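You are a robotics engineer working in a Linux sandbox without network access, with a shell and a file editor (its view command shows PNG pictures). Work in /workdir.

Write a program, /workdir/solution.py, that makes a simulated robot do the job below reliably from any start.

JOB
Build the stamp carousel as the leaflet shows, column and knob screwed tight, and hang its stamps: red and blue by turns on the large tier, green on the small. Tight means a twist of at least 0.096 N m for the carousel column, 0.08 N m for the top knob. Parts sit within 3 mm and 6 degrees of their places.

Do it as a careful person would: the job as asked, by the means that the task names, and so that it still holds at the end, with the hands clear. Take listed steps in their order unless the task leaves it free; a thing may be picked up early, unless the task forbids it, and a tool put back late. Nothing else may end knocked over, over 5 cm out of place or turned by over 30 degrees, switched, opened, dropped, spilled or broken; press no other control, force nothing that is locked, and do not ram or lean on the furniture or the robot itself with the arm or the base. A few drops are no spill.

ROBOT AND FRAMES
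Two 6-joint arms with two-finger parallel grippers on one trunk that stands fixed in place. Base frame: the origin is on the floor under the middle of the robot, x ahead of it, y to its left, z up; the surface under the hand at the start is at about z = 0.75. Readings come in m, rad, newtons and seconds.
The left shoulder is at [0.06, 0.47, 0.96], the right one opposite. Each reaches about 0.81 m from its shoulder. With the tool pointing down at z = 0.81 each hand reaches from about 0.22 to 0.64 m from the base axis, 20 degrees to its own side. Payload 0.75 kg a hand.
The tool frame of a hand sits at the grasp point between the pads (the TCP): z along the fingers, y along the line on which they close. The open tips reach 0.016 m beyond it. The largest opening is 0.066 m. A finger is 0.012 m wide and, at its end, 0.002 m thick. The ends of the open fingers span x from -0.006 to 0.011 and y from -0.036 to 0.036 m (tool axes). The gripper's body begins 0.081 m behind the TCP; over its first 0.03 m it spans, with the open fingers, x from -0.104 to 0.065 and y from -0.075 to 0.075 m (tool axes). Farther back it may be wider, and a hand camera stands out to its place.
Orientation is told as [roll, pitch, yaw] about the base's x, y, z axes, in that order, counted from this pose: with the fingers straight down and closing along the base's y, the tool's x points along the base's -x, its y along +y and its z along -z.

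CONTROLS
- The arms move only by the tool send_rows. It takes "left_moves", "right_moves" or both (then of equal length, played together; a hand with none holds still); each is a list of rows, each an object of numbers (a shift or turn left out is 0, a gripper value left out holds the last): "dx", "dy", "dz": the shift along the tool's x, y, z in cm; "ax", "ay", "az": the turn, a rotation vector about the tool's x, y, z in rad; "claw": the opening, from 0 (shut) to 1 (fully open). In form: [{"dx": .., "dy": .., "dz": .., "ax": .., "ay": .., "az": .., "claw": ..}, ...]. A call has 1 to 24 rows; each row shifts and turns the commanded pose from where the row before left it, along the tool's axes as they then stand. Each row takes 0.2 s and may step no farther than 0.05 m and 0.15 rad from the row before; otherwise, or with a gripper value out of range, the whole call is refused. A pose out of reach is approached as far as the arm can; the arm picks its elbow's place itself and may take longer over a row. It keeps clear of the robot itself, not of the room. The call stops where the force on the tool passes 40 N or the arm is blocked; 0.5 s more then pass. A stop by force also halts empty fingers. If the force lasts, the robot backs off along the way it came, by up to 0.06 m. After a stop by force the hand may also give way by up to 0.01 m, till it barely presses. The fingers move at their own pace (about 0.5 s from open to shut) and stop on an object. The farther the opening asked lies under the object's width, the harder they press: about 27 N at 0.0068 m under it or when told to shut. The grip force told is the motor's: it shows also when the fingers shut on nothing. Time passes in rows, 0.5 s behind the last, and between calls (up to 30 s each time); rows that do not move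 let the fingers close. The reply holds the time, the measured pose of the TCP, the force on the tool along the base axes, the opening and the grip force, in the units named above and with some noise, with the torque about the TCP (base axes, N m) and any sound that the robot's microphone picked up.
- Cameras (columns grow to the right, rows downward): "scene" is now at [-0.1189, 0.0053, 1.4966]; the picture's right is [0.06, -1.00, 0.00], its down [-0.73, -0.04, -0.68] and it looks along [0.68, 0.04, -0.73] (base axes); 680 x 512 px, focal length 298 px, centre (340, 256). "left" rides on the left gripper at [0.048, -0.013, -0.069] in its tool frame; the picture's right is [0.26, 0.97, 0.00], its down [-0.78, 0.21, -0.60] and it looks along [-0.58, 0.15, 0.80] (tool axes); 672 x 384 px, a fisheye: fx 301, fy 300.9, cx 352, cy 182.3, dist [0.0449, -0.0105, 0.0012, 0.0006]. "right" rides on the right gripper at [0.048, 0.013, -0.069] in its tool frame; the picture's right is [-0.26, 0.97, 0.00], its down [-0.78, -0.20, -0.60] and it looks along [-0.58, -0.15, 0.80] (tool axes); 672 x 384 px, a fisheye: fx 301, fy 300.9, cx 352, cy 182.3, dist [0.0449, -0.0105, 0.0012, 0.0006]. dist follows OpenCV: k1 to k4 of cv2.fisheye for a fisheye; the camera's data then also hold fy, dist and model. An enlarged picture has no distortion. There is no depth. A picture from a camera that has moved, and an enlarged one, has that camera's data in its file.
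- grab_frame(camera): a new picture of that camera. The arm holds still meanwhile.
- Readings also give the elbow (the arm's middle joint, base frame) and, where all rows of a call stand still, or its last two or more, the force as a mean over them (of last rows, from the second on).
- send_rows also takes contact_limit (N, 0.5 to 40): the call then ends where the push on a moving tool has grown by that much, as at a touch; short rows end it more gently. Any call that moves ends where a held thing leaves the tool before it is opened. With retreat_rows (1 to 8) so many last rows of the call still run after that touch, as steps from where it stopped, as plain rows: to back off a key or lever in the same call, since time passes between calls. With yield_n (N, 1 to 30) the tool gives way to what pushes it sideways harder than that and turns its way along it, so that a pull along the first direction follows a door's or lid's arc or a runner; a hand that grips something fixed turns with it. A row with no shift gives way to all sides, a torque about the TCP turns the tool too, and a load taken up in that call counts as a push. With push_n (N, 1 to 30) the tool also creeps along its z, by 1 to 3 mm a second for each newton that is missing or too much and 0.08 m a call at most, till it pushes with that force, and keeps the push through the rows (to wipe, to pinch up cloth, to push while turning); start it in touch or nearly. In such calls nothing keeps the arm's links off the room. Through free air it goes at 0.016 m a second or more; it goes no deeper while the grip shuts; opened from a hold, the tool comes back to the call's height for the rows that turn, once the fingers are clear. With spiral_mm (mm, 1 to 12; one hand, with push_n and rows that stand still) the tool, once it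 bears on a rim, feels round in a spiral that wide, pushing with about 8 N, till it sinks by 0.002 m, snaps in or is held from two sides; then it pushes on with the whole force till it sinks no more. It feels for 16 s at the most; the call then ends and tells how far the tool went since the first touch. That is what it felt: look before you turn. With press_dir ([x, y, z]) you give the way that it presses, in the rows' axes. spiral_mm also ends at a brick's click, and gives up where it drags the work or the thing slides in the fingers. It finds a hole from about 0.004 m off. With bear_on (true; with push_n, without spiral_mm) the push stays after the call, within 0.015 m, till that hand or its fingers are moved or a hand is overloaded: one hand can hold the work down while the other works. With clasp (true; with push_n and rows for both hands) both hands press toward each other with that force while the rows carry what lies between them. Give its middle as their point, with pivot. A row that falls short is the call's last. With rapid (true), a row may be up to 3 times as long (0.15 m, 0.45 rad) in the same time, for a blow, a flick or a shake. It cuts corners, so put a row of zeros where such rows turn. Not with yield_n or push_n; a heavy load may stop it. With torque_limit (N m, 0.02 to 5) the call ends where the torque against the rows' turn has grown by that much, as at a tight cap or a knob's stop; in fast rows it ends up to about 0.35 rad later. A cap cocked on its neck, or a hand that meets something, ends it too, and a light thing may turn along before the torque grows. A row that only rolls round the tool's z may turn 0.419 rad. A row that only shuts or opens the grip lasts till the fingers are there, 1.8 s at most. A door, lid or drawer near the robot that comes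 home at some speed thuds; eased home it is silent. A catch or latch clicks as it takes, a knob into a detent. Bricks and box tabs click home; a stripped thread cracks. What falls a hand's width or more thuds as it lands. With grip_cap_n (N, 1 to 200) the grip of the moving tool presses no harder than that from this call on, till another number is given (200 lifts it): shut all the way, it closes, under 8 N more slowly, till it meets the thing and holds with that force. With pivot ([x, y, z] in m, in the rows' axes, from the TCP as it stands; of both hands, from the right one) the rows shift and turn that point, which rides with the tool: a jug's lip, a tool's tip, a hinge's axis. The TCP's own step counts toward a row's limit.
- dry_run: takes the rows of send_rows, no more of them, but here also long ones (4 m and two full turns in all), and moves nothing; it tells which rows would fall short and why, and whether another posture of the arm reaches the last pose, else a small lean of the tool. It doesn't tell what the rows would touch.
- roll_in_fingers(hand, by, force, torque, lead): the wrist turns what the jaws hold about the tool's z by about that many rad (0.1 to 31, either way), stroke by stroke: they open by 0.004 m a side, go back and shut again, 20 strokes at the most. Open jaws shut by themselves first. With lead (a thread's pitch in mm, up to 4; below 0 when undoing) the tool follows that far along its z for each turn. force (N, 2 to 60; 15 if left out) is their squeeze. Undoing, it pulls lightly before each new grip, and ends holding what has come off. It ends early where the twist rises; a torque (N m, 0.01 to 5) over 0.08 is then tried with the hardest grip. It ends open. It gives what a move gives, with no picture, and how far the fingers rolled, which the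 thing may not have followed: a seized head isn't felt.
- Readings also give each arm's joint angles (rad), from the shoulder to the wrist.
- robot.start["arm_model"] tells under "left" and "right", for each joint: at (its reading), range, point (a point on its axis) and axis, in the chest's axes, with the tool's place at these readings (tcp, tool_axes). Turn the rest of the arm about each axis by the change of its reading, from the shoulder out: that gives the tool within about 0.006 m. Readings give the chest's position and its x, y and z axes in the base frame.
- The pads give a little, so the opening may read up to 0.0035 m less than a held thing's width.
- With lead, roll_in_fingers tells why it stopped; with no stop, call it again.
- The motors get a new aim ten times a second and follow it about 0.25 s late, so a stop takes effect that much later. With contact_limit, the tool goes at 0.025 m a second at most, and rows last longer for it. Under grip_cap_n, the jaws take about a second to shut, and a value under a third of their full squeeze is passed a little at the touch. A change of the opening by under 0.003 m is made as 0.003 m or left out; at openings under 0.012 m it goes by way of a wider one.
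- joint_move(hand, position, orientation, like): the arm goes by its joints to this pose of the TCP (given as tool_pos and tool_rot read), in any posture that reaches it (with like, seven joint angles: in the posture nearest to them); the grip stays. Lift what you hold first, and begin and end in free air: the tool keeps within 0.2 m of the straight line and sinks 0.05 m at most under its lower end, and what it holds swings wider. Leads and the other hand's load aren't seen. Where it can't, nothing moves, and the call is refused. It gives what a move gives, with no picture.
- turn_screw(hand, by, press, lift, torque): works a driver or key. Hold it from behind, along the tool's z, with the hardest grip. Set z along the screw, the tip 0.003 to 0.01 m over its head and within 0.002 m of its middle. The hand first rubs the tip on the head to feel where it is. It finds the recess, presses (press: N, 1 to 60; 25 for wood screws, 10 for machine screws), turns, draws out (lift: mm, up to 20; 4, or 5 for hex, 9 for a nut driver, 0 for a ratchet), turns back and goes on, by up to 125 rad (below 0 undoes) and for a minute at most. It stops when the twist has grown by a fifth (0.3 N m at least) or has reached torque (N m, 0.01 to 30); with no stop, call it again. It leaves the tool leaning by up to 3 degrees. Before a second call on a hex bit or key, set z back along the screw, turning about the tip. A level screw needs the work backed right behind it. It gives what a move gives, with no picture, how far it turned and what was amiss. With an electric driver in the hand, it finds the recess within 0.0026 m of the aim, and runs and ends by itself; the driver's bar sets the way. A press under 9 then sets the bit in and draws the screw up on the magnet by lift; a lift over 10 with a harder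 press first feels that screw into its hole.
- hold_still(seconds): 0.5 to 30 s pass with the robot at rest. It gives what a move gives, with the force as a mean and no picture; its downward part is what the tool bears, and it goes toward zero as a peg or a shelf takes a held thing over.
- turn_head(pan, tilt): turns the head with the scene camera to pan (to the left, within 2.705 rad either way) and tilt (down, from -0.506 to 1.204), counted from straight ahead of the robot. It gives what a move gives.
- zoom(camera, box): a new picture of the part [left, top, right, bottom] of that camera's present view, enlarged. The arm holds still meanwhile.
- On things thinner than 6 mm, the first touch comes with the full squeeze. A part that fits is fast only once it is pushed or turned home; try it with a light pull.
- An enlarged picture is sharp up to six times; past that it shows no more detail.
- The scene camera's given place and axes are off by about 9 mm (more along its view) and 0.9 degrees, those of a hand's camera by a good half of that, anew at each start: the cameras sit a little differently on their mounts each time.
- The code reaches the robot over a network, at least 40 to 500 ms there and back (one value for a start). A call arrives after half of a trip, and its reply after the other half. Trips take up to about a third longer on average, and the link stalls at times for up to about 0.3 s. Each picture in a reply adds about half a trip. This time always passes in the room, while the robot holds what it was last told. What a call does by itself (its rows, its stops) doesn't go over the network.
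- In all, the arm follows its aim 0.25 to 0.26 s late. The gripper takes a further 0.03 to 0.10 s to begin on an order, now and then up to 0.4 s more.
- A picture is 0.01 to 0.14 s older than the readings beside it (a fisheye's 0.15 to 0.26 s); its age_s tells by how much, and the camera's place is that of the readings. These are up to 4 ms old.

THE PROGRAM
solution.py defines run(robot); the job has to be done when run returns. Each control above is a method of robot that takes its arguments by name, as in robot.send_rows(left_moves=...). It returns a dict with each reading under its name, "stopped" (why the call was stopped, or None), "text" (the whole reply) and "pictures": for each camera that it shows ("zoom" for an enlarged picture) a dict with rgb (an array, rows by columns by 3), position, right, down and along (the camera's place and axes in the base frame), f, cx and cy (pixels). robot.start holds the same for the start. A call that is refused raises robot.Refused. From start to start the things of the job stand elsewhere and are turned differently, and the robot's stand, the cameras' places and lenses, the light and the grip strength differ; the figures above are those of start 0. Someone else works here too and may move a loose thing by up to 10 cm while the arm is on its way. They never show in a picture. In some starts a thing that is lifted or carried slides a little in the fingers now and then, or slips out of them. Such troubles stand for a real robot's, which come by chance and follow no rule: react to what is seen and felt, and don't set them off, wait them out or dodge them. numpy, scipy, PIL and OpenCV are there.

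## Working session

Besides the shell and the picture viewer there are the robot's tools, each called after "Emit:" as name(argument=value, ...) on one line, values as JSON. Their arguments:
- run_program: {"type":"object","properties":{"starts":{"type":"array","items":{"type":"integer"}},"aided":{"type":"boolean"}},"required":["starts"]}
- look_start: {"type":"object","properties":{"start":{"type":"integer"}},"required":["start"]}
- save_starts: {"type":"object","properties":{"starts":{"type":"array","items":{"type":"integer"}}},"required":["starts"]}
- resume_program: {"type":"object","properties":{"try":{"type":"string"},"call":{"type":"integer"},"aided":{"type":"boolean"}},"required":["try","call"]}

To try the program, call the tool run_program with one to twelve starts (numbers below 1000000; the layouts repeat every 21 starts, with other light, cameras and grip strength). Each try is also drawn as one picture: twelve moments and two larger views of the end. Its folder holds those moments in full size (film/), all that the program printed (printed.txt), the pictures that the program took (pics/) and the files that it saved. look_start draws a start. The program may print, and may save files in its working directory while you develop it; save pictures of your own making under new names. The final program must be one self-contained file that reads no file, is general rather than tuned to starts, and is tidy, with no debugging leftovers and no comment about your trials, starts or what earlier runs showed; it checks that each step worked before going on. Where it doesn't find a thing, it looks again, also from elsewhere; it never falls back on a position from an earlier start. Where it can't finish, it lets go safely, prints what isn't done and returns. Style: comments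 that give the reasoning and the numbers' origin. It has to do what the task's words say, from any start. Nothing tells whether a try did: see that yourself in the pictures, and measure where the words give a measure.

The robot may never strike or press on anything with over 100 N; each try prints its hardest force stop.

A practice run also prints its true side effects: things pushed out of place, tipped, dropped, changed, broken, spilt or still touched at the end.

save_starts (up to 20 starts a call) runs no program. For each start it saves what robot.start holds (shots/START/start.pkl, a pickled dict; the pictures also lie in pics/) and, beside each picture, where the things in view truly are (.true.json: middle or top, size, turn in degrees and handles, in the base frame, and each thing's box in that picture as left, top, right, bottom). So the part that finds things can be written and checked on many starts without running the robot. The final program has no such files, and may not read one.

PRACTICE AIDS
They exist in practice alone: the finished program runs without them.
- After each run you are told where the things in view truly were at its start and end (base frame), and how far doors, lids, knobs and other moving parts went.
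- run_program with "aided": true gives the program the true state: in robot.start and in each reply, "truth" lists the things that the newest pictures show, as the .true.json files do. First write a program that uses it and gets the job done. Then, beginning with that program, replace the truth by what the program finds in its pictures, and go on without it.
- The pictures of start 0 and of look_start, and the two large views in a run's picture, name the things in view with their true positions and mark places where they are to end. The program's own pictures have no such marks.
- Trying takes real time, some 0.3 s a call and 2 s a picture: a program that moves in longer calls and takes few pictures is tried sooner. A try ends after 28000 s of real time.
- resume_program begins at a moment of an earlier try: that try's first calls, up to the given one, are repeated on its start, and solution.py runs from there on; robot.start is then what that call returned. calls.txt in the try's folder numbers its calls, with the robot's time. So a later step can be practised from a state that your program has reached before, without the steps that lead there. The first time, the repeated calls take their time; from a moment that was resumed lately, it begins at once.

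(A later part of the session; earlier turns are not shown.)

```bash
cd /workdir && cat src/p6_arm.py src/p7_bench.py
```

```text
# --------------------------------------------------------------------------------------
# Moving an arm. The joints are soft, so a command a few mm beyond a touch presses with a few
# newtons, and the readings tell whether the hand got there.
# --------------------------------------------------------------------------------------
OPEN = 0.066
FAST, SLOW = 0.032, 0.008       # m a row, in free air and near things
# Friction holds each joint within a band round its command (rad; the shoulder's is per metre of
# reach), and shoulder and elbow sag by an angle for each metre of lever (rad/m).
FRICTION = np.array([2.3, 27, 7.5, 3.7, 4, 3]) * 1e-3
SAG = np.array([0, 53, 27, 0, 0, 0]) * 1e-3


class Trouble(Exception):
    """A step that can't be done as things stand."""


class Rethink(Trouble):
    """A step has to be planned anew, but it is known where everything is."""


# The hand behind the fingers, as boxes in the tool frame: rail, housing and two cameras.
HAND_BOXES = np.array([((-26, -76, -115), (26, 76, -81)), ((-30, -40, -160), (30, 40, -115)),
                       ((-112, -24, -155), (-45, 24, -93)), ((26, -32, -115), (68, 32, -64))]) * MM
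HAND = np.vstack([box_points(low, high, 17 * MM) for low, high in HAND_BOXES])
FINGER_SLICES = np.array([np.interp(-np.array([16, 10, 3, -5, -13, -21, -33, -45, -57, -69]) * MM,
                                    -FINGER[:, 0], column) for column in FINGER.T]).T


def finger_points(gap):
    corners = finger_corners(gap, FINGER_SLICES)
    return np.linspace(corners, np.roll(corners, 1, axis=2), 3, endpoint=False).reshape(-1, 3)


class Arm:
    def __init__(self, robot, name):
        self.robot, self.name = robot, name
        self.side = 1 if name == "left" else -1
        self.chain = Chain(robot.start["arm_model"][name], np.array(robot.start["chest position"]))
        self.take(robot.start)
        self.lens = robot.start["pictures"][name]
        mount = inv(self.chain.tool(self.q)) @ told_camera(self.lens)
        self.model = ArmModel(self.chain, np.eye(4), mount)
        self.aim = self.q                       # the angles that the rows so far add up to
        self.calibrated = False

    def take(self, reply):
        self.reply = reply
        axes = Rotation.from_euler("xyz", reply[self.name + "_tool_rot"]).as_matrix() @ TOOL_DOWN
        self.q = self.chain.angles(pose(axes, reply[self.name + "_tool_pos"]))
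        self.gap = reply[self.name + "_finger_gap"]

    @property
    def tool(self):
        return self.model.tool(self.q)

    def body(self):
        """Forearm and hand as a few cylinders, for what they hide from the scene camera."""
        elbow, wrist, _ = self.model.joints(self.q)
        hand = Rods(np.array([(0, 0, 16, 0, 0, -20, 20), (0, 0, -20, 0, 0, -170, 42),
                              (0, -76, -98, 0, 76, -98, 30), (-112, 0, -125, -30, 0, -125, 36),
                              (30, 0, -90, 68, 0, -90, 38)]) * MM)
        return Rods.join([hand.at(self.tool), Rods([*elbow, *wrist, 0.04])])

    def levers(self, q):
        """How far the arm's weight acts from shoulder and elbow; 1 for the other joints."""
        elbow, wrist, tcp = (self.chain.links(q)[1] - self.chain.shoulder) @ heading(q[0])
        hand = 0.6 * wrist + 0.4 * tcp
        return np.array([1, 0.35 * elbow + 0.65 * hand, hand - elbow, 1, 1, 1])

    def friction(self, q):
        reach = norm((self.chain.links(q)[1][1] - self.chain.shoulder)[:2])
        return FRICTION * [1, reach + 0.05, 1, 1, 1, 1]

    def borne(self, q):
        """The command that holds the arm at these angles against its weight."""
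        return q - SAG * self.levers(q)

    def anchor(self, T):
        """Goes by the joints to a pose in the base frame, which also makes the command known."""
        rpy = Rotation.from_matrix(T[:3, :3] @ TOOL_DOWN).as_euler("xyz")
        self.take(self.robot.joint_move(hand=self.name, position=T[:3, 3].tolist(),
                                        orientation=rpy.tolist(),
                                        like=list(self.reply[self.name + "_joint angles"])))
        self.aim = self.chain.angles(T)

    def rows(self, aims):
        rows = []
        for aim in aims:
            step = twist_between(self.chain.tool(self.aim), self.chain.tool(aim))
            parts = int(max(norm(step[:3]) / 0.046, norm(step[3:]) / 0.14)) + 1
            poses = self.chain.tool(np.linspace(self.aim, aim, parts + 1))
            for D in inv(poses[:-1]) @ poses[1:]:
                values = np.r_[100 * D[:3, 3], rotvec(D[:3, :3])].tolist()
                rows.append(dict(zip(("dx", "dy", "dz", "ax", "ay", "az"), values)))
            self.aim = aim
        return rows

    def send(self, rows, **options):
        for first in range(0, len(rows), 24):
            moves = {self.name + "_moves": rows[first:first + 24]}
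            self.take(self.robot.send_rows(**moves, **options))
            note("sent", arm=self.name, aim=self.aim, q=self.q)  # dev
            if self.reply["stopped"] or "out of reach" in self.reply["text"]:
                self.aim = self.borne(self.q)
                return False
        return True

    def timed(self, path, pace):
        """A path of angles as one goal a row, so that the hand goes at that pace."""
        poses = self.chain.tool(path)
        steps = np.maximum(norm(np.diff(poses[:, :3, 3], axis=0)) / pace,
                           norm(np.diff(poses[:, :3, :3], axis=0).reshape(-1, 9)) / (5 * pace))
        clock = np.r_[0, np.cumsum(steps + 1e-6)]
        ticks = np.linspace(0, clock[-1], int(clock[-1]) + 2)[1:]
        return np.array([np.interp(ticks, clock, angle) for angle in path.T]).T

    def follow(self, *legs, gap=None, keep_pushing=False):
        """Goes along legs of (path, pace). The command leads each moving joint by its friction,
        rests at each corner, and at last falls back so that the joints don't creep on."""
        aims = []
        for path, pace in legs:
            goals = self.timed(path, pace)
            speeds = np.diff(np.vstack([path[:1], goals]), axis=0)
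            lead = self.friction(goals[-1]) * np.tanh(speeds / 1e-3)
            aims += [self.borne(goal) + ahead for goal, ahead in zip(goals, lead)]
            aims.append(aims[-1])
        rows = self.rows(aims + [aims[-1]] + [self.borne(path[-1])] * (not keep_pushing))
        if gap is not None:
            rows[0]["claw"] = gap / OPEN
        if not self.send(rows):
            raise Trouble(f"the {self.name} arm was stopped on its way")
        return self.reply

    def line(self, start, end):
        """The angles along a straight move."""
        twist = twist_between(start, end)
        shares = np.linspace(0, 1, int(max(norm(twist[:3]) / 0.008, norm(twist[3:]) / 0.05)) + 2)
        return self.model.angles(np.array([moved(start, share * twist) for share in shares]))

    def move(self, *poses, pace=SLOW, gap=None):
        """Straight moves through these poses."""
        paths = [self.line(a, b) for a, b in zip((self.tool, *poses), poses)]
        if min(self.model.ease(path).min() for path in paths) < -0.05:
            raise Trouble(f"the {self.name} arm doesn't reach")
        self.follow(*[(path, pace) for path in paths], gap=gap)

    def miss(self, T):
        """From the fingertips to where they would be at T."""
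        return apply(T, ArmModel.TIPS) - apply(self.tool, ArmModel.TIPS)

    def trim(self):
        """After a move through free air. Rows only add to the command, so small errors mount up;
        where the arm came to rest tells what the command is, but for a millimetre of friction."""
        self.aim = self.aim + 0.5 * (self.borne(self.q) - self.aim)

    def settle(self, T, aside=1.0 * MM, upright=1.5 * MM):
        """In free air: moves again till the fingertips are that close to T, for the joints come
        unstuck in jumps of a millimetre or so."""
        for _ in range(6):
            miss = self.miss(T)
            note("settle", arm=self.name, miss=miss, n=_)  # dev
            self.trim()
            if norm(miss[:2]) < aside and abs(miss[2]) < upright:
                break
            self.move(T)

    def grip(self, gap, force=200):
        """Opens the fingers to gap, or with 0 shuts them, no harder than force."""
        self.send([{"claw": gap / OPEN}] + [{"dx": 0.0}] * 2, grip_cap_n=force)

    def look(self):
        reply = self.robot.grab_frame(camera=self.name)
        picture, = reply["pictures"].values()
        self.q = self.chain.angles(told_camera(picture) @ inv(self.model.told_mount))
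        view = View(picture, self.model.camera(self.q))
        note("look", arm=self.name, camera=view.camera, tool=self.tool, q=self.q, gap=self.gap)  # dev
        return view

    def mask_fingers(self, view, tool):
        corners = finger_corners(self.gap, FINGER_SLICES)
        slabs = np.concatenate([corners[:, :-1], corners[:, 1:]], axis=2).reshape(-1, 8, 3)
        view.covered[:] = 0
        view.cover(apply(tool, slabs), 2)


# --------------------------------------------------------------------------------------
# The workplace: where the board and the parts are, and how an arm gets past them.
# --------------------------------------------------------------------------------------
PLATFORM = np.array([(-0.5, -0.7, 0.6), (0.18, 0.7, 0.833)])    # the robot's deck, base frame
PEGS = Rods(np.array([(110, y, 0, 110, y, 12, 3.5) for y in (250, 313)]) * MM)     # on the board
# Kept clear of: the leaflet, which leans back behind the rail, and the things further back.
BACKDROP = np.array([[(175, -260, -12), (900, 260, 70)], [(188, -260, 70), (900, 260, 150)],
                     [(203, -260, 150), (900, 260, 330)], [(190, -900, -12), (900, -260, 45)],
                     [(290, -900, -12), (900, 900, 450)]]) * MM
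# The room that the finished carousel takes as it spins.
CAROUSEL = Rods(np.array([(0, 0, 0, 0, 0, 91, 88), (0, 0, 91, 0, 0, 160, 62),
                          (0, 0, 160, 0, 0, 190, 15)]) * MM)
LOOSE = spread(np.eye(3) * 0.015, np.eye(3) * 0.04)
SPECK = np.array([0.3 * MM] * 3 + [0.7e-3] * 3)     # no fit to the board is truly better than this


class Part:
    def __init__(self, kind, T, score=1.0):
        self.kind, self.pose, self.score = kind, T, score
        # While it is held: the grip, and its pose in the tool frame as gripped and as last seen.
        self.grip = self.grasp = self.hold = None
        self.stamps = {}                        # on a tier, what hangs in which fork
        self.slack = kind.shape in (COLUMN, KNOB)       # whether it has yet to be screwed tight

    @property
    def middle(self):
        return apply(self.pose, self.kind.middle)

    @property
    def upright(self):
        return self.pose[2, 2] > 0.9

    @property
    def solid(self):
        return self.kind.shape.solid.at(self.pose)


class Spot(Part):
    """A part as imagined somewhere, at a time when the carousel is finished."""


class Bench:
    def __init__(self, robot):
        self.robot = robot
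        self.arms = [Arm(robot, "left"), Arm(robot, "right")]
        self.loose, self.stack = [], []         # the parts that lie about, and those on the base
        self.base = np.eye(4)                   # the robot's base frame in the world
        self.stand = np.eye(4)                  # the pose of the carousel's base
        self.unseen = -1                        # the height up to which unknown things may stand
        self.lens = robot.start["pictures"]["scene"]

    @property
    def fitted(self):
        return self.stack + [stamp for part in self.stack for stamp in part.stamps.values()]

    # ---- the scene camera

    def scene(self, points=None):
        """A view from the scene camera; given points, enlarged to the box round them."""
        if points is None:
            reply = self.robot.grab_frame(camera="scene")
        else:
            whole = View(self.lens, self.base @ told_camera(self.lens))
            pixels = whole.pixels(points)
            half = np.clip(np.ptp(pixels, axis=0) / 2, 40, whole.size / 2)
            middle = np.clip((pixels.min(0) + pixels.max(0)) / 2, half, whole.size - half)
            reply = self.robot.zoom(camera="scene", box=np.r_[middle - half, middle + half].tolist())
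        picture, = reply["pictures"].values()
        view = View(picture, self.base @ told_camera(picture))
        note("look", arm="scene", camera=view.camera)  # dev
        return view

    def mask_deck(self, view, margin):
        deck = box_points(PLATFORM[0] * [0, 1, 0] + [0, 0, 0.82], PLATFORM[1] + margin * EX, 2)
        view.cover(apply(self.base, deck)[None], 1)

    def overview(self, margin):
        """Three enlarged pictures that cover the searched squares and a standing column."""
        views = [self.scene(box_points((-0.18, y - 0.19, -0.012), (0.19, y + 0.19, top), 1))
                 for y, top in ((0.28, 0.1), (-0.04, 0.07), (-0.37, 0.06))]
        for view in views:
            self.mask_deck(view, margin)
        return views

    def find_board(self):
        """Takes the board's frame for the world's."""
        view = self.scene()
        self.mask_deck(view, 0.02)
        guess = pose(t=(0.42, 0.05, 0.762))     # the table's 0.75 and the board's thickness
        twists = grid((SHIFT_X, 0.008, 24), (SHIFT_Y, 0.008, 40), (TURN_Z, 0.04, 6))
        support = np.concatenate([scan(BOARD, guess, view, some, 0.008)
                                  for some in np.array_split(twists, 12)])
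        fit = max((align(BOARD, moved(guess, twists[k]), [view], LOOSE, 0.02)
                   for k in peaks(support, twists[:, :2], 0.03, 5)), key=merit)
        self.base = inv(fit.pose)
        fit = align(BOARD, np.eye(4), self.overview(0.02), LOOSE, 0.008)
        note("board", score=fit.score, base=inv(fit.pose) @ self.base)  # dev
        if fit.score < 0.7:
            raise Trouble("the board with the base isn't to be seen")
        self.base = inv(fit.pose) @ self.base
        for arm in self.arms:
            arm.model.base = self.base

    # ---- keeping clear

    def obstacles(self, *but):
        stands = [(*arm.chain.shoulder[:2], 0.8, *arm.chain.shoulder[:2], 1.0, 0.075)
                  for arm in self.arms]
        parts = [part.solid for part in self.loose + self.fitted if part not in but]
        if any(isinstance(part, Spot) for part in but):
            parts.append(CAROUSEL.at(self.stand))
        return Rods.join([BASE.solid.at(self.stand), PEGS, Rods(stands).at(self.base)] + parts)

    def room(self, points, obstacles):
        """How far each point is from the things that stand up from the board and the table."""
        gaps = [box_distance(points, box) for box in (RAIL, *BACKDROP)]
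        gaps.append(points[..., 2] - self.unseen)
        gaps.append(box_distance(apply(inv(self.base), points), PLATFORM))
        gaps.append(obstacles.near(points, 0.06).distance(points))
        return np.min(gaps, axis=0)

    @staticmethod
    def height(points):
        """How far each point is from the board and the table."""
        return np.minimum(box_distance(points, BOARD_BOX), points[..., 2] - BOARD_BOX[0, 2])

    def clearance(self, arm, q, gap, obstacles, load=Rods([])):
        """For each set of angles, the least room round the arm and its load (tool frame). Over the
        board and the table, whose height is well known, 2 mm count as much as 10 mm elsewhere."""
        tools, joints = arm.model.tool(q), arm.model.joints(q)
        own = np.vstack([HAND, finger_points(gap), *load.corners(6), *load.spines(4)])
        links = np.hstack([np.linspace(joints[:, 0], joints[:, 1], 8, axis=1),
                           apply(tools, np.array([(0, 0, -0.17)]))])
        # A thin rod would pass between these points, so its own are tried against the solids.
        thin = Rods(obstacles.rows[(obstacles.radius < 5 * MM) & (obstacles.length > 0.05)])
        rod = np.vstack([*thin.spines(12), thin.rows[:, 3:6] + 10 * MM * thin.axis])
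        least = []
        for T, link in zip(tools, links):
            points, local = apply(T, own), apply(inv(T), rod)
            body = np.r_[box_distance(local[:, None], HAND_BOXES.swapaxes(0, 1)).ravel(),
                         load.distance(local), 1]
            least.append(min(self.room(points, obstacles).min(), 5 * self.height(points).min(),
                             self.room(link, obstacles).min() - 0.035, body.min() - 2 * MM))
        return np.array(least)

    def travel(self, arm, goal, obstacles, gap=None, load=Rods([]), margin=0.012):
        """To a pose in free air: up, across and down; the way across may bow to either side. A
        load goes as low as there is room, so that it has not far to fall if it slips out. An
        empty hand stays over the height of a stamp, in case one has been moved."""
        start = arm.tool
        width = arm.gap if gap is None else max(gap, arm.gap)

        def room(path):
            return self.clearance(arm, path, width, obstacles, load).min()

        ends = [room(arm.model.angles(T)[None]) for T in (start, goal)]
        aside = unit(np.cross(goal[:3, 3] - start[:3, 3], EZ))
        lowest = max(min(start[2, 3], goal[2, 3]), -1 if len(load.rows) else STAMP.height + 0.025)
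        # The sizes of the hand and the parts are taken generously, so in the end no room will do.
        for wanted, tightest in ((margin, margin), (margin / 3, margin / 3), (margin / 3, -MM)):
            for level in lowest + np.arange(0, 0.3, 0.02):
                up, down = (self.way_up(arm, T, level, room, min(end, tightest) - 2 * MM)
                            for T, end in zip((start, goal), ends))
                if not (up and down):
                    break
                first, last = up[-1][-1], down[-1][-1]
                middle = (first + last) / 2
                share = np.linspace(0, 1, int(np.abs(last - first).max() / 0.025) + 6)[:, None]
                for bow in (0, 0.05, -0.05, 0.11, -0.11):
                    bulge = arm.model.angles(shifted(arm.model.tool(middle), bow * aside)) - middle
                    across = first + share * (last - first) + 4 * share * (1 - share) * bulge
                    if arm.model.ease(across).min() > min(0, arm.model.ease(first)) - 0.01 and (
                            room(across) > np.clip(room(across[[0, -1]]) - MM, 0, wanted - 2 * MM)):
                        legs = [*up, across, *[leg[::-1] for leg in down[::-1]]]
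                        arm.follow(*[(leg, FAST) for leg in legs if np.ptp(leg, axis=0).max() > 1e-6],
                                   gap=gap)
                        return arm.trim()
        raise Trouble(f"the {arm.name} arm finds no way")

    def way_up(self, arm, T, level, room, least):
        """Legs of angles from T up to a level, or as far as the arm reaches, with the least room
        asked for. From under a tier, the first leg leads out to one side or back."""
        out = unit((T - self.stand)[:3, 3] * [1, 1, 0])
        along, back = np.cross(EZ, out), -T[:3, 2]
        for by in (0 * out, 0.015 * out, 0.035 * out, 0.07 * back, 0.07 * out, 0.03 * along, -0.03 * along):
            side = shifted(T, by)
            legs = [arm.line(T, side),
                    self.reached(arm, arm.line(side, shifted(side, max(level - side[2, 3], 0) * EZ)))]
            if (not by.any() or arm.model.ease(legs[0]).min() > 0) and room(np.vstack(legs)) >= least:
                return legs
        return []

    @staticmethod
    def reached(arm, path):
        """As much of a path of angles as the arm can be steered along."""
        return path[np.minimum.accumulate(np.r_[True, arm.model.ease(path[1:]) > 0])]

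    def withdraw(self, arm):
        """Draws the open hand straight away from what it has held, till it has room."""
        start, obstacles = arm.tool, self.obstacles()
        x, _, z = start[:3, :3].T
        best = -np.inf, None
        for way in (EZ, -z, unit(EZ - z), unit(x * [1, 1, 0]), unit(-x * [1, 1, 0])):
            path = self.reached(arm, arm.line(start, shifted(start, 0.14 * way)))
            rooms = self.clearance(arm, path, arm.gap, obstacles)
            last = np.minimum(rooms, 0.014).argmax()
            worth = min(rooms[last], 0.014) + 5 * (rooms[:last + 1].min() - rooms[0]) - 1e-4 * last
            best = max(best, (worth, path[:last + 1]), key=lambda found: found[0])
        if len(best[1]) > 1:
            arm.follow((best[1], 2 * SLOW))

    @staticmethod
    def parking(arm):
        """Beside the arm's own shoulder, out of the scene camera's way (base frame)."""
        return pose(tool_axes(arm.side * 0.5, 0), arm.chain.shoulder + (0.17, arm.side * 0.17, 0.12))

    def park(self, arm):
        self.travel(arm, self.base @ self.parking(arm), self.obstacles(), margin=0.025)

    # ---- calibrating an arm

    def viewpoints(self, arm, count):
        """Poses well clear of everything from which the hand camera sees the mat between the
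        fingers, as unlike one another in their joint angles as can be."""
        shoulder = apply(self.base, arm.chain.shoulder)
        places = [np.array([x, arm.side * y, z]) for x in (-0.13, -0.06, 0.01)
                  for y in (-0.06, 0.03, 0.12, 0.21, 0.3) for z in (0.15, 0.21, 0.27)]
        poses = np.array([pose(tool_axes(bearing(place - shoulder) + yaw, lean), place)
                          for place in places for yaw in (-1.3, -0.65, 0, 0.65, 1.3)
                          for lean in (-0.15, 0.2, 0.55)])
        q = arm.model.angles(poses)
        q = q[arm.model.ease(q) > 0.12]
        view = View(arm.lens, arm.model.mount())
        arm.mask_fingers(view, np.eye(4))
        mat = box_points((-0.075, -0.075, 0), (0.075, 0.075, 0), 0.03)
        q = q[view.frames(view.pixels(apply(inv(arm.model.tool(q)), mat))).mean(1) > 0.7]
        q = q[self.clearance(arm, q, OPEN, self.obstacles()) > 0.05]
        chosen = [arm.model.tool(q)[:, 2, 3].argmax()]
        while len(chosen) < count:
            chosen.append(norm((q[:, None] - q[chosen]) * [2, 2, 2, 1, 1, 1]).min(1).argmax())
        return q[chosen]

    @staticmethod
    def sight_fingers(arm, view):
        """Measures where the fingertips are before the hand camera."""
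        fingers = finger_shape(arm.gap)
        freedom = spread(np.eye(3) * 6 * MM)
        twists = grid(*[(way, 2 * MM, 6) for way in (SHIFT_X, SHIFT_Y, SHIFT_Z)])
        support = scan(fingers, arm.tool, view, twists, 2 * MM)
        fit = max((align(fingers, moved(arm.tool, twists[k]), [view], freedom, 2 * MM)
                   for k in peaks(support, twists, 4 * MM, 4)), key=merit)
        show("fingers", view, fingers, fit)  # dev
        if fit.score > 0.6:
            arm.model.tips_seen.append(apply(inv(view.camera) @ fit.pose, ArmModel.TIPS))
        return fit.pose

    def sight_board(self, arm):
        """Measures the hand camera's pose by the board's edges and refits the arm's model."""
        view = arm.look()
        arm.mask_fingers(view, self.sight_fingers(arm, view))
        starts = [np.zeros(6)]
        if len(arm.model.sightings) < 4:        # until then it may be off by 7 degrees
            twists = grid(*[(way, 0.016, 8) for way in (TURN_X, TURN_Y, TURN_Z)])
            support = scan(BOARD, np.eye(4), view, twists, 0.016 * norm(view.eye), view.eye)
            starts += list(twists[peaks(support, twists, 0.035, 4)])
        fit = max((align(BOARD, moved(np.eye(4), twist, view.eye), [view], LOOSE,
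                         0.05 * norm(view.eye), view.eye) for twist in starts),
                  key=lambda fit: fit.score * np.sqrt(fit.seen))
        show("board", view, BOARD, fit)  # dev
        if fit.score > 0.6 and arm.model.tips_seen:
            doubt = LOOSE @ inv(fit.information) @ LOOSE.T + np.diag(SPECK ** 2)
            arm.model.sightings.append((arm.q, inv(fit.pose) @ view.camera,
                                        inv(np.linalg.cholesky(doubt))))
            return arm.model.fit()
        return np.zeros(0)

    def calibrate(self, arm):
        agreeing = 0
        for q in self.viewpoints(arm, 16):
            if self.clearance(arm, q[None], OPEN, self.obstacles())[0] > 0.03:
                self.travel(arm, arm.model.tool(q), self.obstacles(), margin=0.04)
                misses = self.sight_board(arm)
                agreeing = max(agreeing, (misses < 2.5).sum())
                note("calibration", arm=arm.name, misses=misses, errors=arm.model.errors)  # dev
            if agreeing >= 9:
                arm.calibrated = True
                return
        raise Trouble(f"the {arm.name} hand camera doesn't make out the board")
```

```bash
cd /workdir && cat src/p8_handling.py
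```

```text
# --------------------------------------------------------------------------------------
# Handling. A part is held across its axis; the tool's lean against that axis is chosen so that
# it suits both where the part is and where it is going.
# --------------------------------------------------------------------------------------
PAD = np.array([1.5, 0, 11]) * MM       # between the pads, 5 mm behind the fingertips
SPIN = np.pi / 12
SPINS = pose(turn(np.arange(24)[:, None] * EZ * SPIN))
LEANS = np.radians([0, 10, 20, 30, 36, 42, 50, 60, 72, 90, 120, 135, 150, 180,
                    -10, -20, -35, -50, -60, -90, -120, -135, -150])
WIDE, LOOSE_GRIP = 14 * MM, 10 * MM     # what the fingers open by, to take a part and to leave it
AWKWARD = 9.0           # the cost of a plan beyond which the part is rather put elsewhere first
NOWHERE = np.full(3, np.inf)
Plan = namedtuple("Plan", "cost part arm grip")
NO_PLAN = Plan(np.inf, None, None, None)


class Grip(namedtuple("Grip", "lean height width")):
    @property
    def hold(self):
        """The pose in the tool frame of a part that is gripped so."""
        return pose(tool_axes(0, self.lean).T, PAD) @ pose(t=-self.height * EZ)


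def grips_for(kind):
    """The ways to grip a kind of part on its way to its place, the best first."""
    return [Grip(lean, kind.grip, kind.width) for lean in sorted(LEANS, key=lambda a: abs(a - kind.lean))]


def any_grips(kind):
    """These, and those that only serve to move it: a stamp that lies awkwardly has its neck free."""
    necks = [Grip(lean, 33 * MM, 8.4 * MM) for lean in (np.pi / 2, -np.pi / 2)]
    return grips_for(kind) + necks * (kind.shape is STAMP)


def lifted(T, *heights):
    return shifted(T, np.array(heights)[:, None] * EZ)


def nearest_spin(T, goal):
    """The pose with goal's origin and axis that takes the least turning from T."""
    return pose(turn(swing(T[:3, 2], goal[:3, 2])) @ T[:3, :3], goal[:3, 3])


def cheapest(plans):
    return min([NO_PLAN, *plans], key=lambda plan: plan.cost)


class Hands(Bench):
    def __init__(self, robot):
        super().__init__(robot)
        self.busy = None                        # the arm that is out; the other one is parked
        self.tried = []                         # the plans begun since the last success
        self.lost_at = NOWHERE                  # where a part that is missing was last
        self.mirages = []                       # the kinds and places of finds that proved wrong

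    def use(self, arm):
        if self.busy not in (None, arm):
            self.park(self.busy)
        self.busy = arm

    # ---- planning

    @staticmethod
    def strain(arm, runs):
        """For runs of tool poses, a cost that grows toward the ends of the arm's reach, with the
        turning of its wrist and where the fingers don't close level."""
        q = arm.model.angles(runs)
        ease = arm.model.ease(q).min(-1)
        cost = (0.1 / (np.abs(ease) + 0.03) + 0.1 * (q[:, 0, 3] ** 2 + 0.5 * q[:, 0, 5] ** 2)
                + 8 * runs[:, 0, 2, 1] ** 2)
        smooth = np.abs(np.diff(q, axis=1)).max((1, 2), initial=0) < 1
        return np.where((ease > 0.03) & smooth, cost, np.inf)

    def best_run(self, arm, runs, gap, obstacles):
        """The cost and the index of the best of some runs of tool poses."""
        strains = self.strain(arm, runs)
        best = np.inf, 0
        for k in np.argsort(strains):
            if strains[k] + 0.25 >= best[0]:
                break
            room = self.clearance(arm, arm.model.angles(runs[k]), gap, obstacles).min()
            if room > 2 * MM:
                best = min(best, (strains[k] + 4 * MM / min(room, 0.015), k))
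        return best

    def approach(self, arm, part, grip, *but):
        """The cost of gripping a resting part so, and the tool's poses from the grip up to where the
        fingertips are over the part. They keep 2 mm over the ground if 4 mm higher will do."""
        kind, poses = part.kind, part.pose @ SPINS
        if kind.twin_ends and not part.upright:
            poses = np.vstack([poses, poses @ pose(turn(np.pi * EX), 2 * kind.middle)])
        tools = poses @ inv(grip.hold)
        tools = tools[np.abs(tools[:, 2, 1]) < 0.75]
        up = unit(EZ - tools[:, 2:3, 1] * tools[:, :3, 1])
        tips = apply(tools, finger_corners(grip.width + WIDE)[:, 0].reshape(-1, 3))[..., 2].min(1)
        rise = np.clip((ground(part.middle) + 2 * MM - tips) / up[:, 2], 0, 4 * MM)
        over = (part.solid.corners()[..., 2].max() + 0.014 - tips) / up[:, 2]
        runs = shifted(tools[:, None], np.linspace(rise, over, 3, axis=1)[..., None] * up[:, None])
        cost, k = self.best_run(arm, runs, grip.width + WIDE, self.obstacles(part, *but))
        return cost, runs[k]

    def way_in(self, kind, arm, hold):
        """The cost of bringing a part to its place in this hold, and the tool's poses for it."""
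        raise NotImplementedError

    def suits(self, kind):
        """What each arm and grip costs at the place of a kind's next part."""
        usable = grips_for(kind)
        return lru_cache(None)(
            lambda arm, grip: self.way_in(kind, arm, grip.hold)[0] if grip in usable else np.inf)

    def plan(self, part, suits, *but):
        """The best arm and grip for a part. One that has just gone wrong costs more."""
        kind, best = part.kind, NO_PLAN
        for grip in any_grips(kind):
            for arm in self.arms:
                cost = 2 * (grip.lean - kind.lean) ** 2 + 0.5 * self.tried.count((kind, arm, grip))
                cost += suits(arm, grip) if cost < best.cost else np.inf
                cost += self.approach(arm, part, grip, *but)[0] if cost < best.cost else np.inf
                best = cheapest([best, Plan(cost, part, arm, grip)])
        return best

    def free_spots(self, part, shun=NOWHERE):
        """For each way to rest, the part imagined at places on the board that have room for it and
        are 15 cm from a point to shun. Unless it stands, it is turned eight ways at the roomiest four."""
        spots = np.array([(x, y, 0) for x in range(-95, 111, 20) for y in range(-310, 311, 20)]) * MM
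        spots = spots[norm(spots - shun) > 0.15]
        obstacles = Rods.join([self.obstacles(part), CAROUSEL.at(self.stand)])
        room = np.min([self.room(spots + z * EZ, obstacles) for z in (0.005, 0.04, 0.07)], axis=0)
        room -= part.kind.shape.radius + 0.012
        near, roomy = (spots[peaks(np.minimum(room, most) * (1 - norm(spots - part.middle)), spots, 0.06, n)]
                       for most, n in ((0.04, 18), (0.1, 4)))
        return [[Spot(part.kind, pose(t=spot)) for spot in near]] + [
            [Spot(part.kind, pose(t=spot) @ spin @ rest) for spot in roomy for spin in SPINS[::3]]
            for rest in part.kind.rests[1:]]

    def relocate(self, part, limit=np.inf, shun=NOWHERE):
        """Sets a part down where the way on from there costs least, and less than the limit; standing,
        if it can be stood up. Tells whether there was such a place."""
        kind, suits = part.kind, self.suits(part.kind)
        taking = lru_cache(None)(lambda arm, grip: self.approach(arm, part, grip)[0])
        if all(taking(arm, grip) == np.inf for grip in any_grips(kind) for arm in self.arms):
            return False
        for spots in self.free_spots(part, shun)[:1 if part.upright else None]:
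            plans = [self.plan(there, taking, part) for there in spots]
            plans = [plan for plan in plans if plan.cost < np.inf]
            # With no direct way on from any, the first will do: it may be turned over there.
            costs = [min(self.plan(plan.part, suits, part).cost + 0.1 * plan.cost, 99) for plan in plans]
            if min(costs, default=np.inf) < limit:
                plan = plans[np.argmin(costs)]
                there = plan.part  # dev
                note("say", text=f"relocating {kind.name} to {(there.middle * 1e3).round()} tilt {there.pose[2, 2]:.1f} with {plan.arm.name} lean {plan.grip.lean:.2f} at {plan.grip.height * 1e3:.0f} cost {plan.cost:.1f} later {min(costs):.1f}")  # dev
                self.pick(plan._replace(part=part))
                self.set_down(plan.arm, part, [plan.part, *spots])
                return True
        return False

    def in_the_way(self, part):
        """The fewest of its nearest neighbours without which a part could be gripped; the one that
        settles it comes first."""
        near = sorted((other for other in self.loose if other is not part),
                      key=lambda other: other.solid.distance(part.middle))
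        for n in range(min(5, len(near))):
            if self.plan(part, lambda arm, grip: 0, *near[:n + 1]).cost < np.inf:
                return near[n::-1]
        return []

    def prepare(self, kind):
        """A plan for taking the handiest part of a kind to its place. If there is no good one, such
        a part is first put elsewhere, or else one that is in its way."""
        for _ in range(6):
            parts, suits = [part for part in self.loose if part.kind is kind], self.suits(kind)
            if not parts:
                raise Trouble(f"no {kind.name} is to be found")
            plan = cheapest(self.plan(part, suits) for part in parts)
            note("plan", name=kind.name, cost=plan.cost, arm=plan.arm and plan.arm.name, hold=plan.grip and plan.grip.hold)  # dev
            if plan.cost < AWKWARD or not any(self.relocate(part, plan.cost - 2) for part in parts):
                if plan.cost < np.inf:
                    return plan
                if not any(self.relocate(other, shun=part.middle)
                           for part in parts for other in self.in_the_way(part)):
                    self.lose(parts[0], "can't be got at")
        raise Trouble(f"neither hand gets at the {kind.name}")

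    def make_room(self):
        """Moves the small parts that the tiers would put out of easy reach."""
        for part in [part for part in self.loose if part.upright and part.kind.shape.radius < 0.02]:
            suits = self.suits(part.kind)
            now = self.plan(part, suits).cost
            later = self.plan(Spot(part.kind, part.pose), suits, part).cost
            if later > now + 1.5:
                self.relocate(part, min(later - 1, AWKWARD))

    # ---- looking from close by

    def screened(self, view, *but):
        """The view, with the known parts but these as things that hide others."""
        parts = [part for part in self.loose + self.fitted if part not in but]
        view.screens = Rods.join([part.kind.shape.core.at(part.pose) for part in parts])
        return view

    @staticmethod
    def close_up(arm):
        view = arm.look()
        view.fingers = Fingers(arm.tool, arm.gap)
        return view

    def lose(self, part, why):
        """Strikes a part off, so that it is looked for anew."""
        for parts in (self.loose, self.stack):
            if part in parts:
                parts.remove(part)
        self.lost_at = part.middle
        self.mirages.append((part.kind, part.middle))
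        raise Trouble(f"the {part.kind.name} {why}")

    def find_resting(self, part, view):
        """Refits a part that is about where it was."""
        shape = part.kind.shape
        turns = [0.1 * EZ] if shape.period or not part.upright else []
        fit = locate(shape, part.pose, self.screened(view, part),
                     spread([4 * MM * EX, 4 * MM * EY, 0.3 * MM * EZ], turns), part.middle)
        show("resting " + part.kind.name, view, shape, fit)  # dev
        note("resting", name=part.kind.name, was=part.pose, now=fit.pose, score=fit.score, seen=fit.seen)  # dev
        best = fit if evidence(fit) > SURE else best_rest(part.kind, fit, [view])
        if evidence(best) > max(evidence(fit) + 0.08, 0.6):
            show("otherwise " + part.kind.name, view, shape, best)  # dev
            part.pose = best.pose
            raise Rethink(f"the {part.kind.name} rests otherwise than thought")
        if fit.score < SEEN or fit.seen < 0.2 or not part.kind.colours(view, fit.pose):
            self.lose(part, "isn't where it was")
        part.pose = fit.pose

    def find_held(self, arm, part, view, fresh=False):
        """Measures how a part sits in the fingers. One picture hardly tells its distance, so the
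        fit leans on what is likely: freshly gripped, it is at the height where it stood; later it
        can only have slid down or swung about the pads. A free fit has to do clearly better."""
        kind, tool = part.kind, arm.tool
        T, pad, y = tool @ part.grasp, apply(tool, PAD), tool[:3, 1]
        axis, across = T[:3, 2], np.cross(y, T[:3, 2])
        self.screened(view, part)

        def fit(start, aside, along, tilt, swinging):
            turns = [tilt * across, swinging * y] + [0.05 * axis] * (kind.shape.period > 0)
            return locate(kind.shape, start, view,
                          spread([aside * MM * across, 0.5 * MM * y, along * MM * axis], turns), pad)

        likely = fit(T, 1, 0.4, 0.01, 0.03) if fresh else fit(T, 0.2, 2, 0.004, 0.03)
        slides = np.arange(0, max(kind.shape.height - apply(inv(T), pad)[2], 0) + 4 * MM, 12 * MM)
        starts = [shifted(T, -slide * axis) for slide in slides]
        if likely.score < 0.65:                 # it may have swung down, even till it hangs plumb
            plumb = swing(axis, unit(EZ - y[2] * y))
            starts += [moved(T, np.r_[0, 0, 0, share * plumb], pad)
                       for share in np.linspace(0, 1, int(norm(plumb) / 0.25) + 1)[1:]]
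        free = max((fit(start, 1.5, 3, 0.03, 0.08) for start in starts), key=merit)
        best = free if merit(free) > merit(likely) + 0.08 else likely
        show("held " + kind.name, view, kind.shape, best)  # dev
        note("held", name=kind.name + " SLID" * (best is free), was=part.hold, now=inv(tool) @ best.pose, score=best.score, seen=best.seen, other=free.score)  # dev
        if best.score < SEEN or arm.gap < 3 * MM:
            raise Trouble(f"the {kind.name} isn't to be seen in the fingers")
        part.hold, part.pose = inv(tool) @ best.pose, best.pose
        if fresh or best is free:
            part.grasp = part.hold

    # ---- picking and carrying

    def pick(self, plan):
        _, part, arm, grip = plan
        self.use(arm)
        self.tried.append((part.kind, arm, grip))
        run = self.approach(arm, part, grip)[1]
        self.travel(arm, run[-1], self.obstacles(), gap=grip.width + WIDE)
        before = part.pose
        self.find_resting(part, self.close_up(arm))
        if part.upright:
            run = shifted(run, part.pose[:3, 3] - before[:3, 3])
        else:
            run = part.pose @ inv(before) @ run
            if (run[0] @ grip.hold)[:3, 2] @ part.pose[:3, 2] < 0:
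                part.pose = part.pose @ pose(turn(np.pi * EX), 2 * part.kind.middle)
        arm.move(run[-1], run[0])
        arm.settle(run[0])
        self.clasp(arm, part, grip.width)
        part.grip, part.hold = grip, inv(arm.tool) @ part.pose
        part.hold[1, 3] -= apply(part.hold, grip.height * EZ)[1]
        part.grasp = part.hold
        note("gripped", name=part.kind.name, gap=arm.gap, miss=arm.miss(run[0]), hold=part.hold)  # dev
        arm.move(shifted(arm.tool, 0.02 * EZ))
        self.find_held(arm, part, self.close_up(arm), fresh=True)

    def clasp(self, arm, part, width):
        """Shuts the fingers on a part where it is that wide. The pads give by up to 3.5 mm."""
        arm.grip(0)
        if not -5 * MM < arm.gap - width < 3 * MM:
            note("say", text=f"missed with gap {arm.gap * 1e3:.1f}")  # dev
            arm.grip(width + WIDE)
            self.lose(part, "wasn't between the fingers")

    def carry(self, arm, part, tool):
        self.travel(arm, tool, self.obstacles(part), load=part.kind.shape.solid.at(part.hold))
        part.pose = arm.tool @ part.hold

    @staticmethod
    def let_go(arm, part):
        arm.grip(part.grip.width + LOOSE_GRIP)
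        part.pose, part.hold = arm.tool @ part.hold, None

    def set_down(self, arm, part, spots):
        """Puts a held part at the first of these spots that its hold allows."""
        grip = part.grip._replace(lean=np.arctan2(-part.hold[0, 2], -part.hold[2, 2]))
        for there in spots:
            cost, run = self.approach(arm, there, grip, part)
            if cost < np.inf:
                break
        else:
            raise Trouble(f"the {part.kind.name} can't be put down")
        axes = nearest_spin(run[0] @ part.hold, run[0] @ grip.hold)[:3, :3]
        goal = pose(axes, there.middle - axes @ part.kind.middle)
        self.carry(arm, part, shifted(goal, 0.025 * EZ) @ inv(part.hold))
        self.find_held(arm, part, self.close_up(arm))
        goal = nearest_spin(part.pose, goal)
        arm.move(goal @ inv(part.hold))
        self.let_go(arm, part)
        part.pose = goal
        self.withdraw(arm)
```

```bash
cd /workdir && cat src/p9_job.py
```

```text
# --------------------------------------------------------------------------------------
# The carousel's stack. Heights are over the board, from the parts' own sizes.
# --------------------------------------------------------------------------------------
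BOSS, STUD_TIP = 27 * MM, 35 * MM
SHOULDER, ROD_TIP = BOSS + 140.6 * MM, BOSS + COLUMN.height
# The leaflet's steps 2 to 8: each part, the tip that it goes over, and the height of its foot.
Step = namedtuple("Step", "kind tip seat")
STACK = [Step(KINDS["column"], STUD_TIP, BOSS),
         *[Step(KINDS[name], ROD_TIP, seat * MM) for name, seat in (
             ("bush", 60), ("large tier", 70), ("sleeve", 89), ("small tier", 139), ("bush", 156))],
         Step(KINDS["knob"], ROD_TIP, SHOULDER)]
HOVER = 22 * MM         # a part comes in this high over a tip, in case it has slid on the way
ENTRY = 3 * MM          # a part goes this far over a threaded tip before the thread catches
PITCH = {COLUMN: 1.25 * MM, KNOB: 1.0 * MM}     # M8 and M6, by the threads' thickness


class Builder(Hands):
    def on_axis(self, *heights):
        return lifted(self.stand, *heights)

    def stack_up(self, part, height):
        """Takes a loose part to be on the stand now."""
        self.loose.remove(part)
        self.stack.append(part)
        part.pose = nearest_spin(part.pose, self.on_axis(height)[0])

    def move_stand(self, T):
        T = pose(t=T[:3, 3] * [1, 1, 0])
        for part in self.fitted:
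            part.pose = T @ inv(self.stand) @ part.pose
        self.stand = T

    def fit_stand(self, view, doubt, *screens):
        """Fits the base's place, known to within about doubt, by the round pieces on it."""
        rounds, screens = [BASE], list(screens)
        for part in self.fitted:
            for piece in part.kind.shape.pieces:
                if isinstance(piece, Lathe) and part in self.stack:
                    rounds.append(Placed(piece, inv(self.stand) @ part.pose))
                else:
                    screens.append(piece.solid.at(part.pose))
        view.screens = Rods.join(screens)
        fit = locate(Shape(*rounds), self.stand, view,
                     spread([doubt * EX, doubt * EY, 0.5 * MM * EZ]), self.stand[:3, 3])
        show("stack", view, Shape(*rounds), fit)  # dev
        note("stack", now=fit.pose, score=fit.score, seen=fit.seen)  # dev
        return fit

    def sight_stand(self, view, *screens):
        """The base is loose and creeps over the mat, so it is found anew in each close-up. In the
        same picture as a held part, the camera's own error drops out. A held tier hides it."""
        fit = self.fit_stand(view, 2.5 * MM, *screens)
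        if fit.seen > 0.12 and fit.score > SEEN:
            self.move_stand(fit.pose)
        elif fit.seen > 0.3 or fit.seen > 0.12 and fit.score < 0.36:
            raise Trouble("the carousel isn't as it was")

    def sight_seat(self, part, view):
        """Whether a part is where it belongs on the stand. That also tells how it is turned."""
        shape = part.kind.shape
        fit = locate(shape, part.pose, self.screened(view, part),
                     spread([0.5 * MM * EX, 0.5 * MM * EY, 2 * MM * EZ],
                            [shape.period / 4.5 * EZ] * (shape.period > 0)), part.middle)
        show("seated " + part.kind.name, view, shape, fit)  # dev
        note("resting", name=part.kind.name, was=part.pose, now=fit.pose, score=fit.score, seen=fit.seen)  # dev
        seated = fit.score > SEEN and norm((fit.pose - part.pose)[:3, 3]) < 4 * MM
        if seated:
            part.pose = nearest_spin(fit.pose, part.pose)
        return seated

    def check_seat(self, arm, part):
        view = self.close_up(arm)
        self.sight_stand(view)
        if not self.sight_seat(part, view):
            self.lose(part, "isn't on its seat")

    # ---- putting a part over the stud or the rod

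    def descents(self, hold, step, last):
        """Runs of tool poses, one for each way of facing the stand, from hovering to a height."""
        return self.on_axis(*np.linspace(step.tip + HOVER, last, 4)) @ SPINS[:, None] @ inv(hold)

    def way_in(self, kind, arm, hold):
        step = next(step for step in STACK[len(self.stack):] if step.kind is kind)
        own = [part for part in self.loose if part.kind is kind]
        if kind.shape in PITCH:
            return self.stroke(arm, hold, step, self.obstacles(*own))
        # A ring is let go 2 mm early, for the fingertips stand out below a bush.
        runs = self.descents(hold, step, step.seat + 2 * MM)
        cost, k = self.best_run(arm, runs, kind.width + LOOSE_GRIP,
                                self.obstacles(*self.stack[1:][-1:], *own))
        return cost, runs[k]

    def line_up(self, arm, part, tip, start, aside=np.zeros(3)):
        """Brings a held part 4 mm over a tip, by way of the tool pose start; tells the tool's pose."""
        self.carry(arm, part, start)
        for height in (10 * MM, 4 * MM):
            view = self.close_up(arm)
            self.find_held(arm, part, view)
            self.sight_stand(view, part.solid)
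            tool = nearest_spin(part.pose, shifted(self.stand, (tip + height) * EZ + aside)) @ inv(part.hold)
            arm.move(tool)
            arm.trim()
        arm.settle(tool, aside=0.7 * MM)
        return tool

    @staticmethod
    def sink(arm, tool, depth):
        """Lowers the tool from a pose by 4 mm at a time, and tells whether it got down. Where it
        stays behind, the ring has caught on a rim. It then bears on it with a few newtons, and is
        drawn to and fro across the middle, each time another way and farther, till it drops."""
        for drop in np.linspace(0, depth, int(depth / (4 * MM)) + 2)[1:]:
            T = shifted(tool, -drop * EZ)
            arm.move(T)
            for n, reach in enumerate(np.array([1.5, 2.5, 3.5, 4.5, 0]) * MM):
                note("sink", drop=drop, miss=arm.miss(T), radius=reach)  # dev
                if arm.miss(T)[2] > -2.5 * MM:
                    break
                if not reach:
                    return False
                star = [shifted(T, side * reach * heading(a + n / 2))
                        for a in np.arange(3) * 2 * np.pi / 3 for side in (1, -1)]
                arm.follow((arm.model.angles(np.array([T, *star, T])), SLOW / 5))
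        return True

    def thread(self, step):
        """Puts a bush, a tier or the sleeve over the rod and lowers it to its seat."""
        plan = self.prepare(step.kind)
        arm, part = plan.arm, plan.part
        self.pick(plan)
        top = self.line_up(arm, part, step.tip, self.way_in(step.kind, arm, plan.grip.hold)[1][0])
        foot = (top @ part.hold)[2, 3]
        if not self.sink(arm, top, foot - SHOULDER + 8 * MM):
            arm.move(shifted(top, HOVER * EZ))
            raise Trouble(f"the {step.kind.name} doesn't go over the rod")
        arm.move(shifted(top, (step.seat + 2 * MM - foot) * EZ))
        where(arm, part, "lowered")  # dev
        self.let_go(arm, part)
        self.stack_up(part, step.seat)
        self.withdraw(arm)
        self.check_seat(arm, part)

    # ---- screwing

    def stroke(self, arm, hold, step, obstacles):
        """The longest clockwise turn about the stand, up to half a turn, that an arm can make
        with this hold: its cost, the tool's poses down to where it begins, and its angle."""
        runs = self.descents(hold, step, step.seat)
        strains = self.strain(arm, runs)
        q = arm.model.angles(runs[:, -1])
        for k in np.flatnonzero(strains < np.inf):
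            if self.clearance(arm, q[k, None], step.kind.width + LOOSE_GRIP, obstacles)[0] < 2 * MM:
                strains[k] = np.inf
        best = np.inf, None, 0
        for first in np.flatnonzero(strains < np.inf):
            for steps in range(1, 13):
                k = first - steps
                if strains[k] == np.inf or np.abs(q[k] - q[k + 1]).max() > 0.7:
                    break
                cost = 3 / (steps * SPIN) + strains[np.arange(k, first + 1)].max()
                best = min(best, (cost, runs[first], steps * SPIN), key=lambda found: found[0])
        return best

    def sweep(self, arm, start, first, last, pace=FAST, drop=0.0):
        """Turns the tool clockwise about the stand between two angles from the pose start, lowering
        it by drop, and tells the torque about the stand that the arm then reads against that turn."""
        twists = np.linspace(-first * TURN_Z, -last * TURN_Z - drop * SHIFT_Z,
                             int(abs(last - first) / 0.05) + 2)
        poses = np.array([moved(start, twist, self.stand[:3, 3]) for twist in twists])
        reply = arm.follow((arm.model.angles(poses), pace), keep_pushing=last > first)
        lever = arm.tool[:3, 3] - self.stand[:3, 3]
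        return (reply[arm.name + "_ft_torque"] + np.cross(lever, reply[arm.name + "_force"]))[2]

    @staticmethod
    def held_back(arm):
        """Whether a thread keeps the hand from rising. One that has caught gives by about 1 mm to a
        pull of 5 mm, which is some 5 N; a free hand may stay 3 mm behind by friction."""
        down = arm.tool
        for pull, give in ((5 * MM, 1.2 * MM), (9 * MM, 4 * MM)):
            arm.move(shifted(down, pull * EZ))
            note("say", text=f"pulled {pull * 1e3:.0f}: rise {-arm.miss(down)[2] * 1e3:.1f} f {arm.reply[arm.name + '_force']}")  # dev
            if arm.miss(down)[2] > -give:
                arm.move(down)
                return True
        return False

    def catch_thread(self, step):
        """Presses the column or the knob on its thread and gives it the first turn. The command goes
        5 mm deeper than the part can, for heights are known to 2 mm only. The tip's chamfer guides it
        from about 1.3 mm off, so further tries are that far aside, and then twice that."""
        plan = self.prepare(step.kind)
        arm, part = plan.arm, plan.part
        self.pick(plan)
        _, run, angle = self.way_in(step.kind, arm, plan.grip.hold)
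        for n, aside in enumerate(np.array([0, 0, 1, 1, 1, 1, 2, 2, 2]) * 1.3 * MM):
            top = self.line_up(arm, part, step.tip, run[0], aside * heading(2.4 * n))
            down = shifted(top, (step.tip - ENTRY - 2 * MM - (top @ part.hold)[2, 3]) * EZ)
            arm.move(down, pace=SLOW / 3)
            where(arm, part, f"pressed at {(self.stand[:2, 3] * 1e3).round(1)}")  # dev
            self.sweep(arm, down, 0, angle, drop=3 * MM)
            where(arm, part, f"first stroke {angle:.1f}")  # dev
            if self.held_back(arm):
                self.let_go(arm, part)
                self.stack_up(part, step.tip - ENTRY)
                return self.check_seat(arm, part)
            arm.move(shifted(arm.tool, 0.015 * EZ))
        raise Trouble(f"the {step.kind.name} doesn't catch on its thread")

    def turn_down(self, part, step):
        """Screws a part down stroke by stroke. The fingers slip on the column's rod at 0.04 N m, too
        little to be felt, so its turns are counted. On the knob they slip at about 0.19 N m; it is
        tight when two strokes in a row end with 0.1 N m more than the arm's own friction."""
        kind, obstacles = step.kind, self.obstacles(part)
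        holds = [grip.hold for grip in grips_for(kind) if 0 <= grip.lean < 1]
        (cost, run, angle), arm, hold = min(
            ((self.stroke(arm, hold, step, obstacles), arm, hold) for arm in self.arms for hold in holds),
            key=lambda found: found[0][0] + 0.3 * (found[1] is not self.busy))
        if cost == np.inf:
            raise Trouble(f"neither hand can turn the {kind.name}")
        note("say", text=f"turning {kind.name} with {arm.name} lean {np.arctan2(-hold[0, 2], -hold[2, 2]):.2f} angle {angle:.2f} cost {cost:.2f}")  # dev
        self.use(arm)
        arm.grip(min(kind.width + 0.03, OPEN))
        self.travel(arm, run[0], self.obstacles(), gap=min(kind.width + 0.03, OPEN))

        def swing_back():
            self.sight_stand(self.close_up(arm))
            start = nearest_spin(run[-1] @ hold, part.pose) @ inv(hold)
            self.sweep(arm, start, angle, 0)
            return start

        self.sight_stand(self.close_up(arm))
        start = nearest_spin(run[-1] @ hold, part.pose) @ inv(hold)
        arm.move(start)
        idle, torques = [], []
        for _ in range(3 if kind.shape is KNOB else 0):
            idle.append(self.sweep(arm, start, 0, angle))
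            start = swing_back()
        lead = PITCH[kind.shape] * angle / (2 * np.pi)
        strokes = (step.tip - ENTRY - step.seat) / lead * (1.6 if kind.shape is KNOB else 1)
        for n in range(int(strokes) + 1):
            start = swing_back() if n else start
            arm.settle(start)
            self.clasp(arm, part, kind.width)
            torques.append(self.sweep(arm, start, 0, angle))
            note("say", text=f"stroke {n * angle:.1f} torque {torques[-1]:.2f} idle {np.round(idle, 2)} gap {arm.gap * 1e3:.1f} miss {(arm.miss(moved(start, -angle * TURN_Z, self.stand[:3, 3])) * 1e3).round(1)} {arm.reply['text'].split('heard')[1:]}")  # dev
            arm.grip(kind.width + LOOSE_GRIP)
            part.pose[2, 3] = max(part.pose[2, 3] - lead, step.seat)
            if idle and n and min(torques[-2:]) > np.mean(idle) + 0.1:
                part.slack = False
                break
        part.pose[2, 3] = step.seat
        self.check_seat(arm, part)
        self.withdraw(arm)

    def tighten(self, column):
        """Tightens the column by its hexagon, the tool leaning so far that the hand stays clear of
        the rod. It goes by small turns, each of which adds about 0.04 N m, till two in a row read
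        0.17 N m more than the arm's own friction; such a reading is off by 0.06 N m at the most."""
        ticks, gap = np.arange(10) * 0.065, 0.038
        for _ in range(8):
            grips = [column.pose @ spin @ inv(Grip(lean, 22 * MM, 23 * MM).hold)
                     for spin in SPINS[2::4] for lean in (0.74, 0.88)]
            runs = np.array([[T @ pose(t=-0.04 * EZ)]
                             + [moved(T, -angle * TURN_Z, self.stand[:3, 3]) for angle in ticks[::3]]
                             for T in grips])
            for arm in sorted(self.arms, key=lambda arm: arm is not self.busy):
                cost, k = self.best_run(arm, runs, gap, self.obstacles())
                if cost < np.inf:
                    break
            else:
                raise Trouble("neither hand gets at the column's hexagon")
            self.use(arm)
            self.travel(arm, runs[k, 0], self.obstacles(), gap=gap)
            before = column.pose
            self.check_seat(arm, column)
            turned = wrap(bearing(column.pose[:3, 0]) - bearing(before[:3, 0]), COLUMN.period)
            start = moved(runs[k, 1], np.r_[(column.pose - before)[:3, 3], turned * EZ], before[:3, 3])
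            arm.move(start)
            arm.trim()
            idle = [self.sweep(arm, start, a, b, SLOW) for a, b in zip(ticks[::3], ticks[3::3])]
            self.sweep(arm, start, ticks[-1], 0)
            arm.settle(start)
            self.clasp(arm, column, 23 * MM)
            twists = []
            for a, b in zip(ticks, ticks[1:]):
                twists.append(self.sweep(arm, start, a, b, SLOW) - np.mean(idle))
                if len(twists) > 1 and min(twists[-2:]) > 0.17:
                    column.slack = False
                    break
            note("say", text=f"hex gap {arm.gap * 1e3:.1f} idle {np.round(idle, 2)} twists {np.round(twists, 2)}")  # dev
            arm.grip(gap)
            arm.move(arm.tool @ pose(t=-0.04 * EZ))
            self.check_seat(arm, column)
            if not column.slack:
                return

    def build(self):
        """Does the next of the leaflet's steps 2 to 8, or finishes the last."""
        if self.stack and self.stack[-1].slack:
            part = self.stack[-1]
            self.turn_down(part, STACK[len(self.stack) - 1])
            if part.kind.shape is COLUMN:
                self.tighten(part)
            if part.slack:
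                raise Trouble(f"the {part.kind.name} doesn't come tight")
        else:
            step = STACK[len(self.stack)]
            if step.kind.shape in (COLUMN, LARGE_TIER):
                self.make_room()
            (self.catch_thread if step.kind.shape in PITCH else self.thread)(step)
        peek(self, 0.02, 0.19, 0.07)  # dev
```

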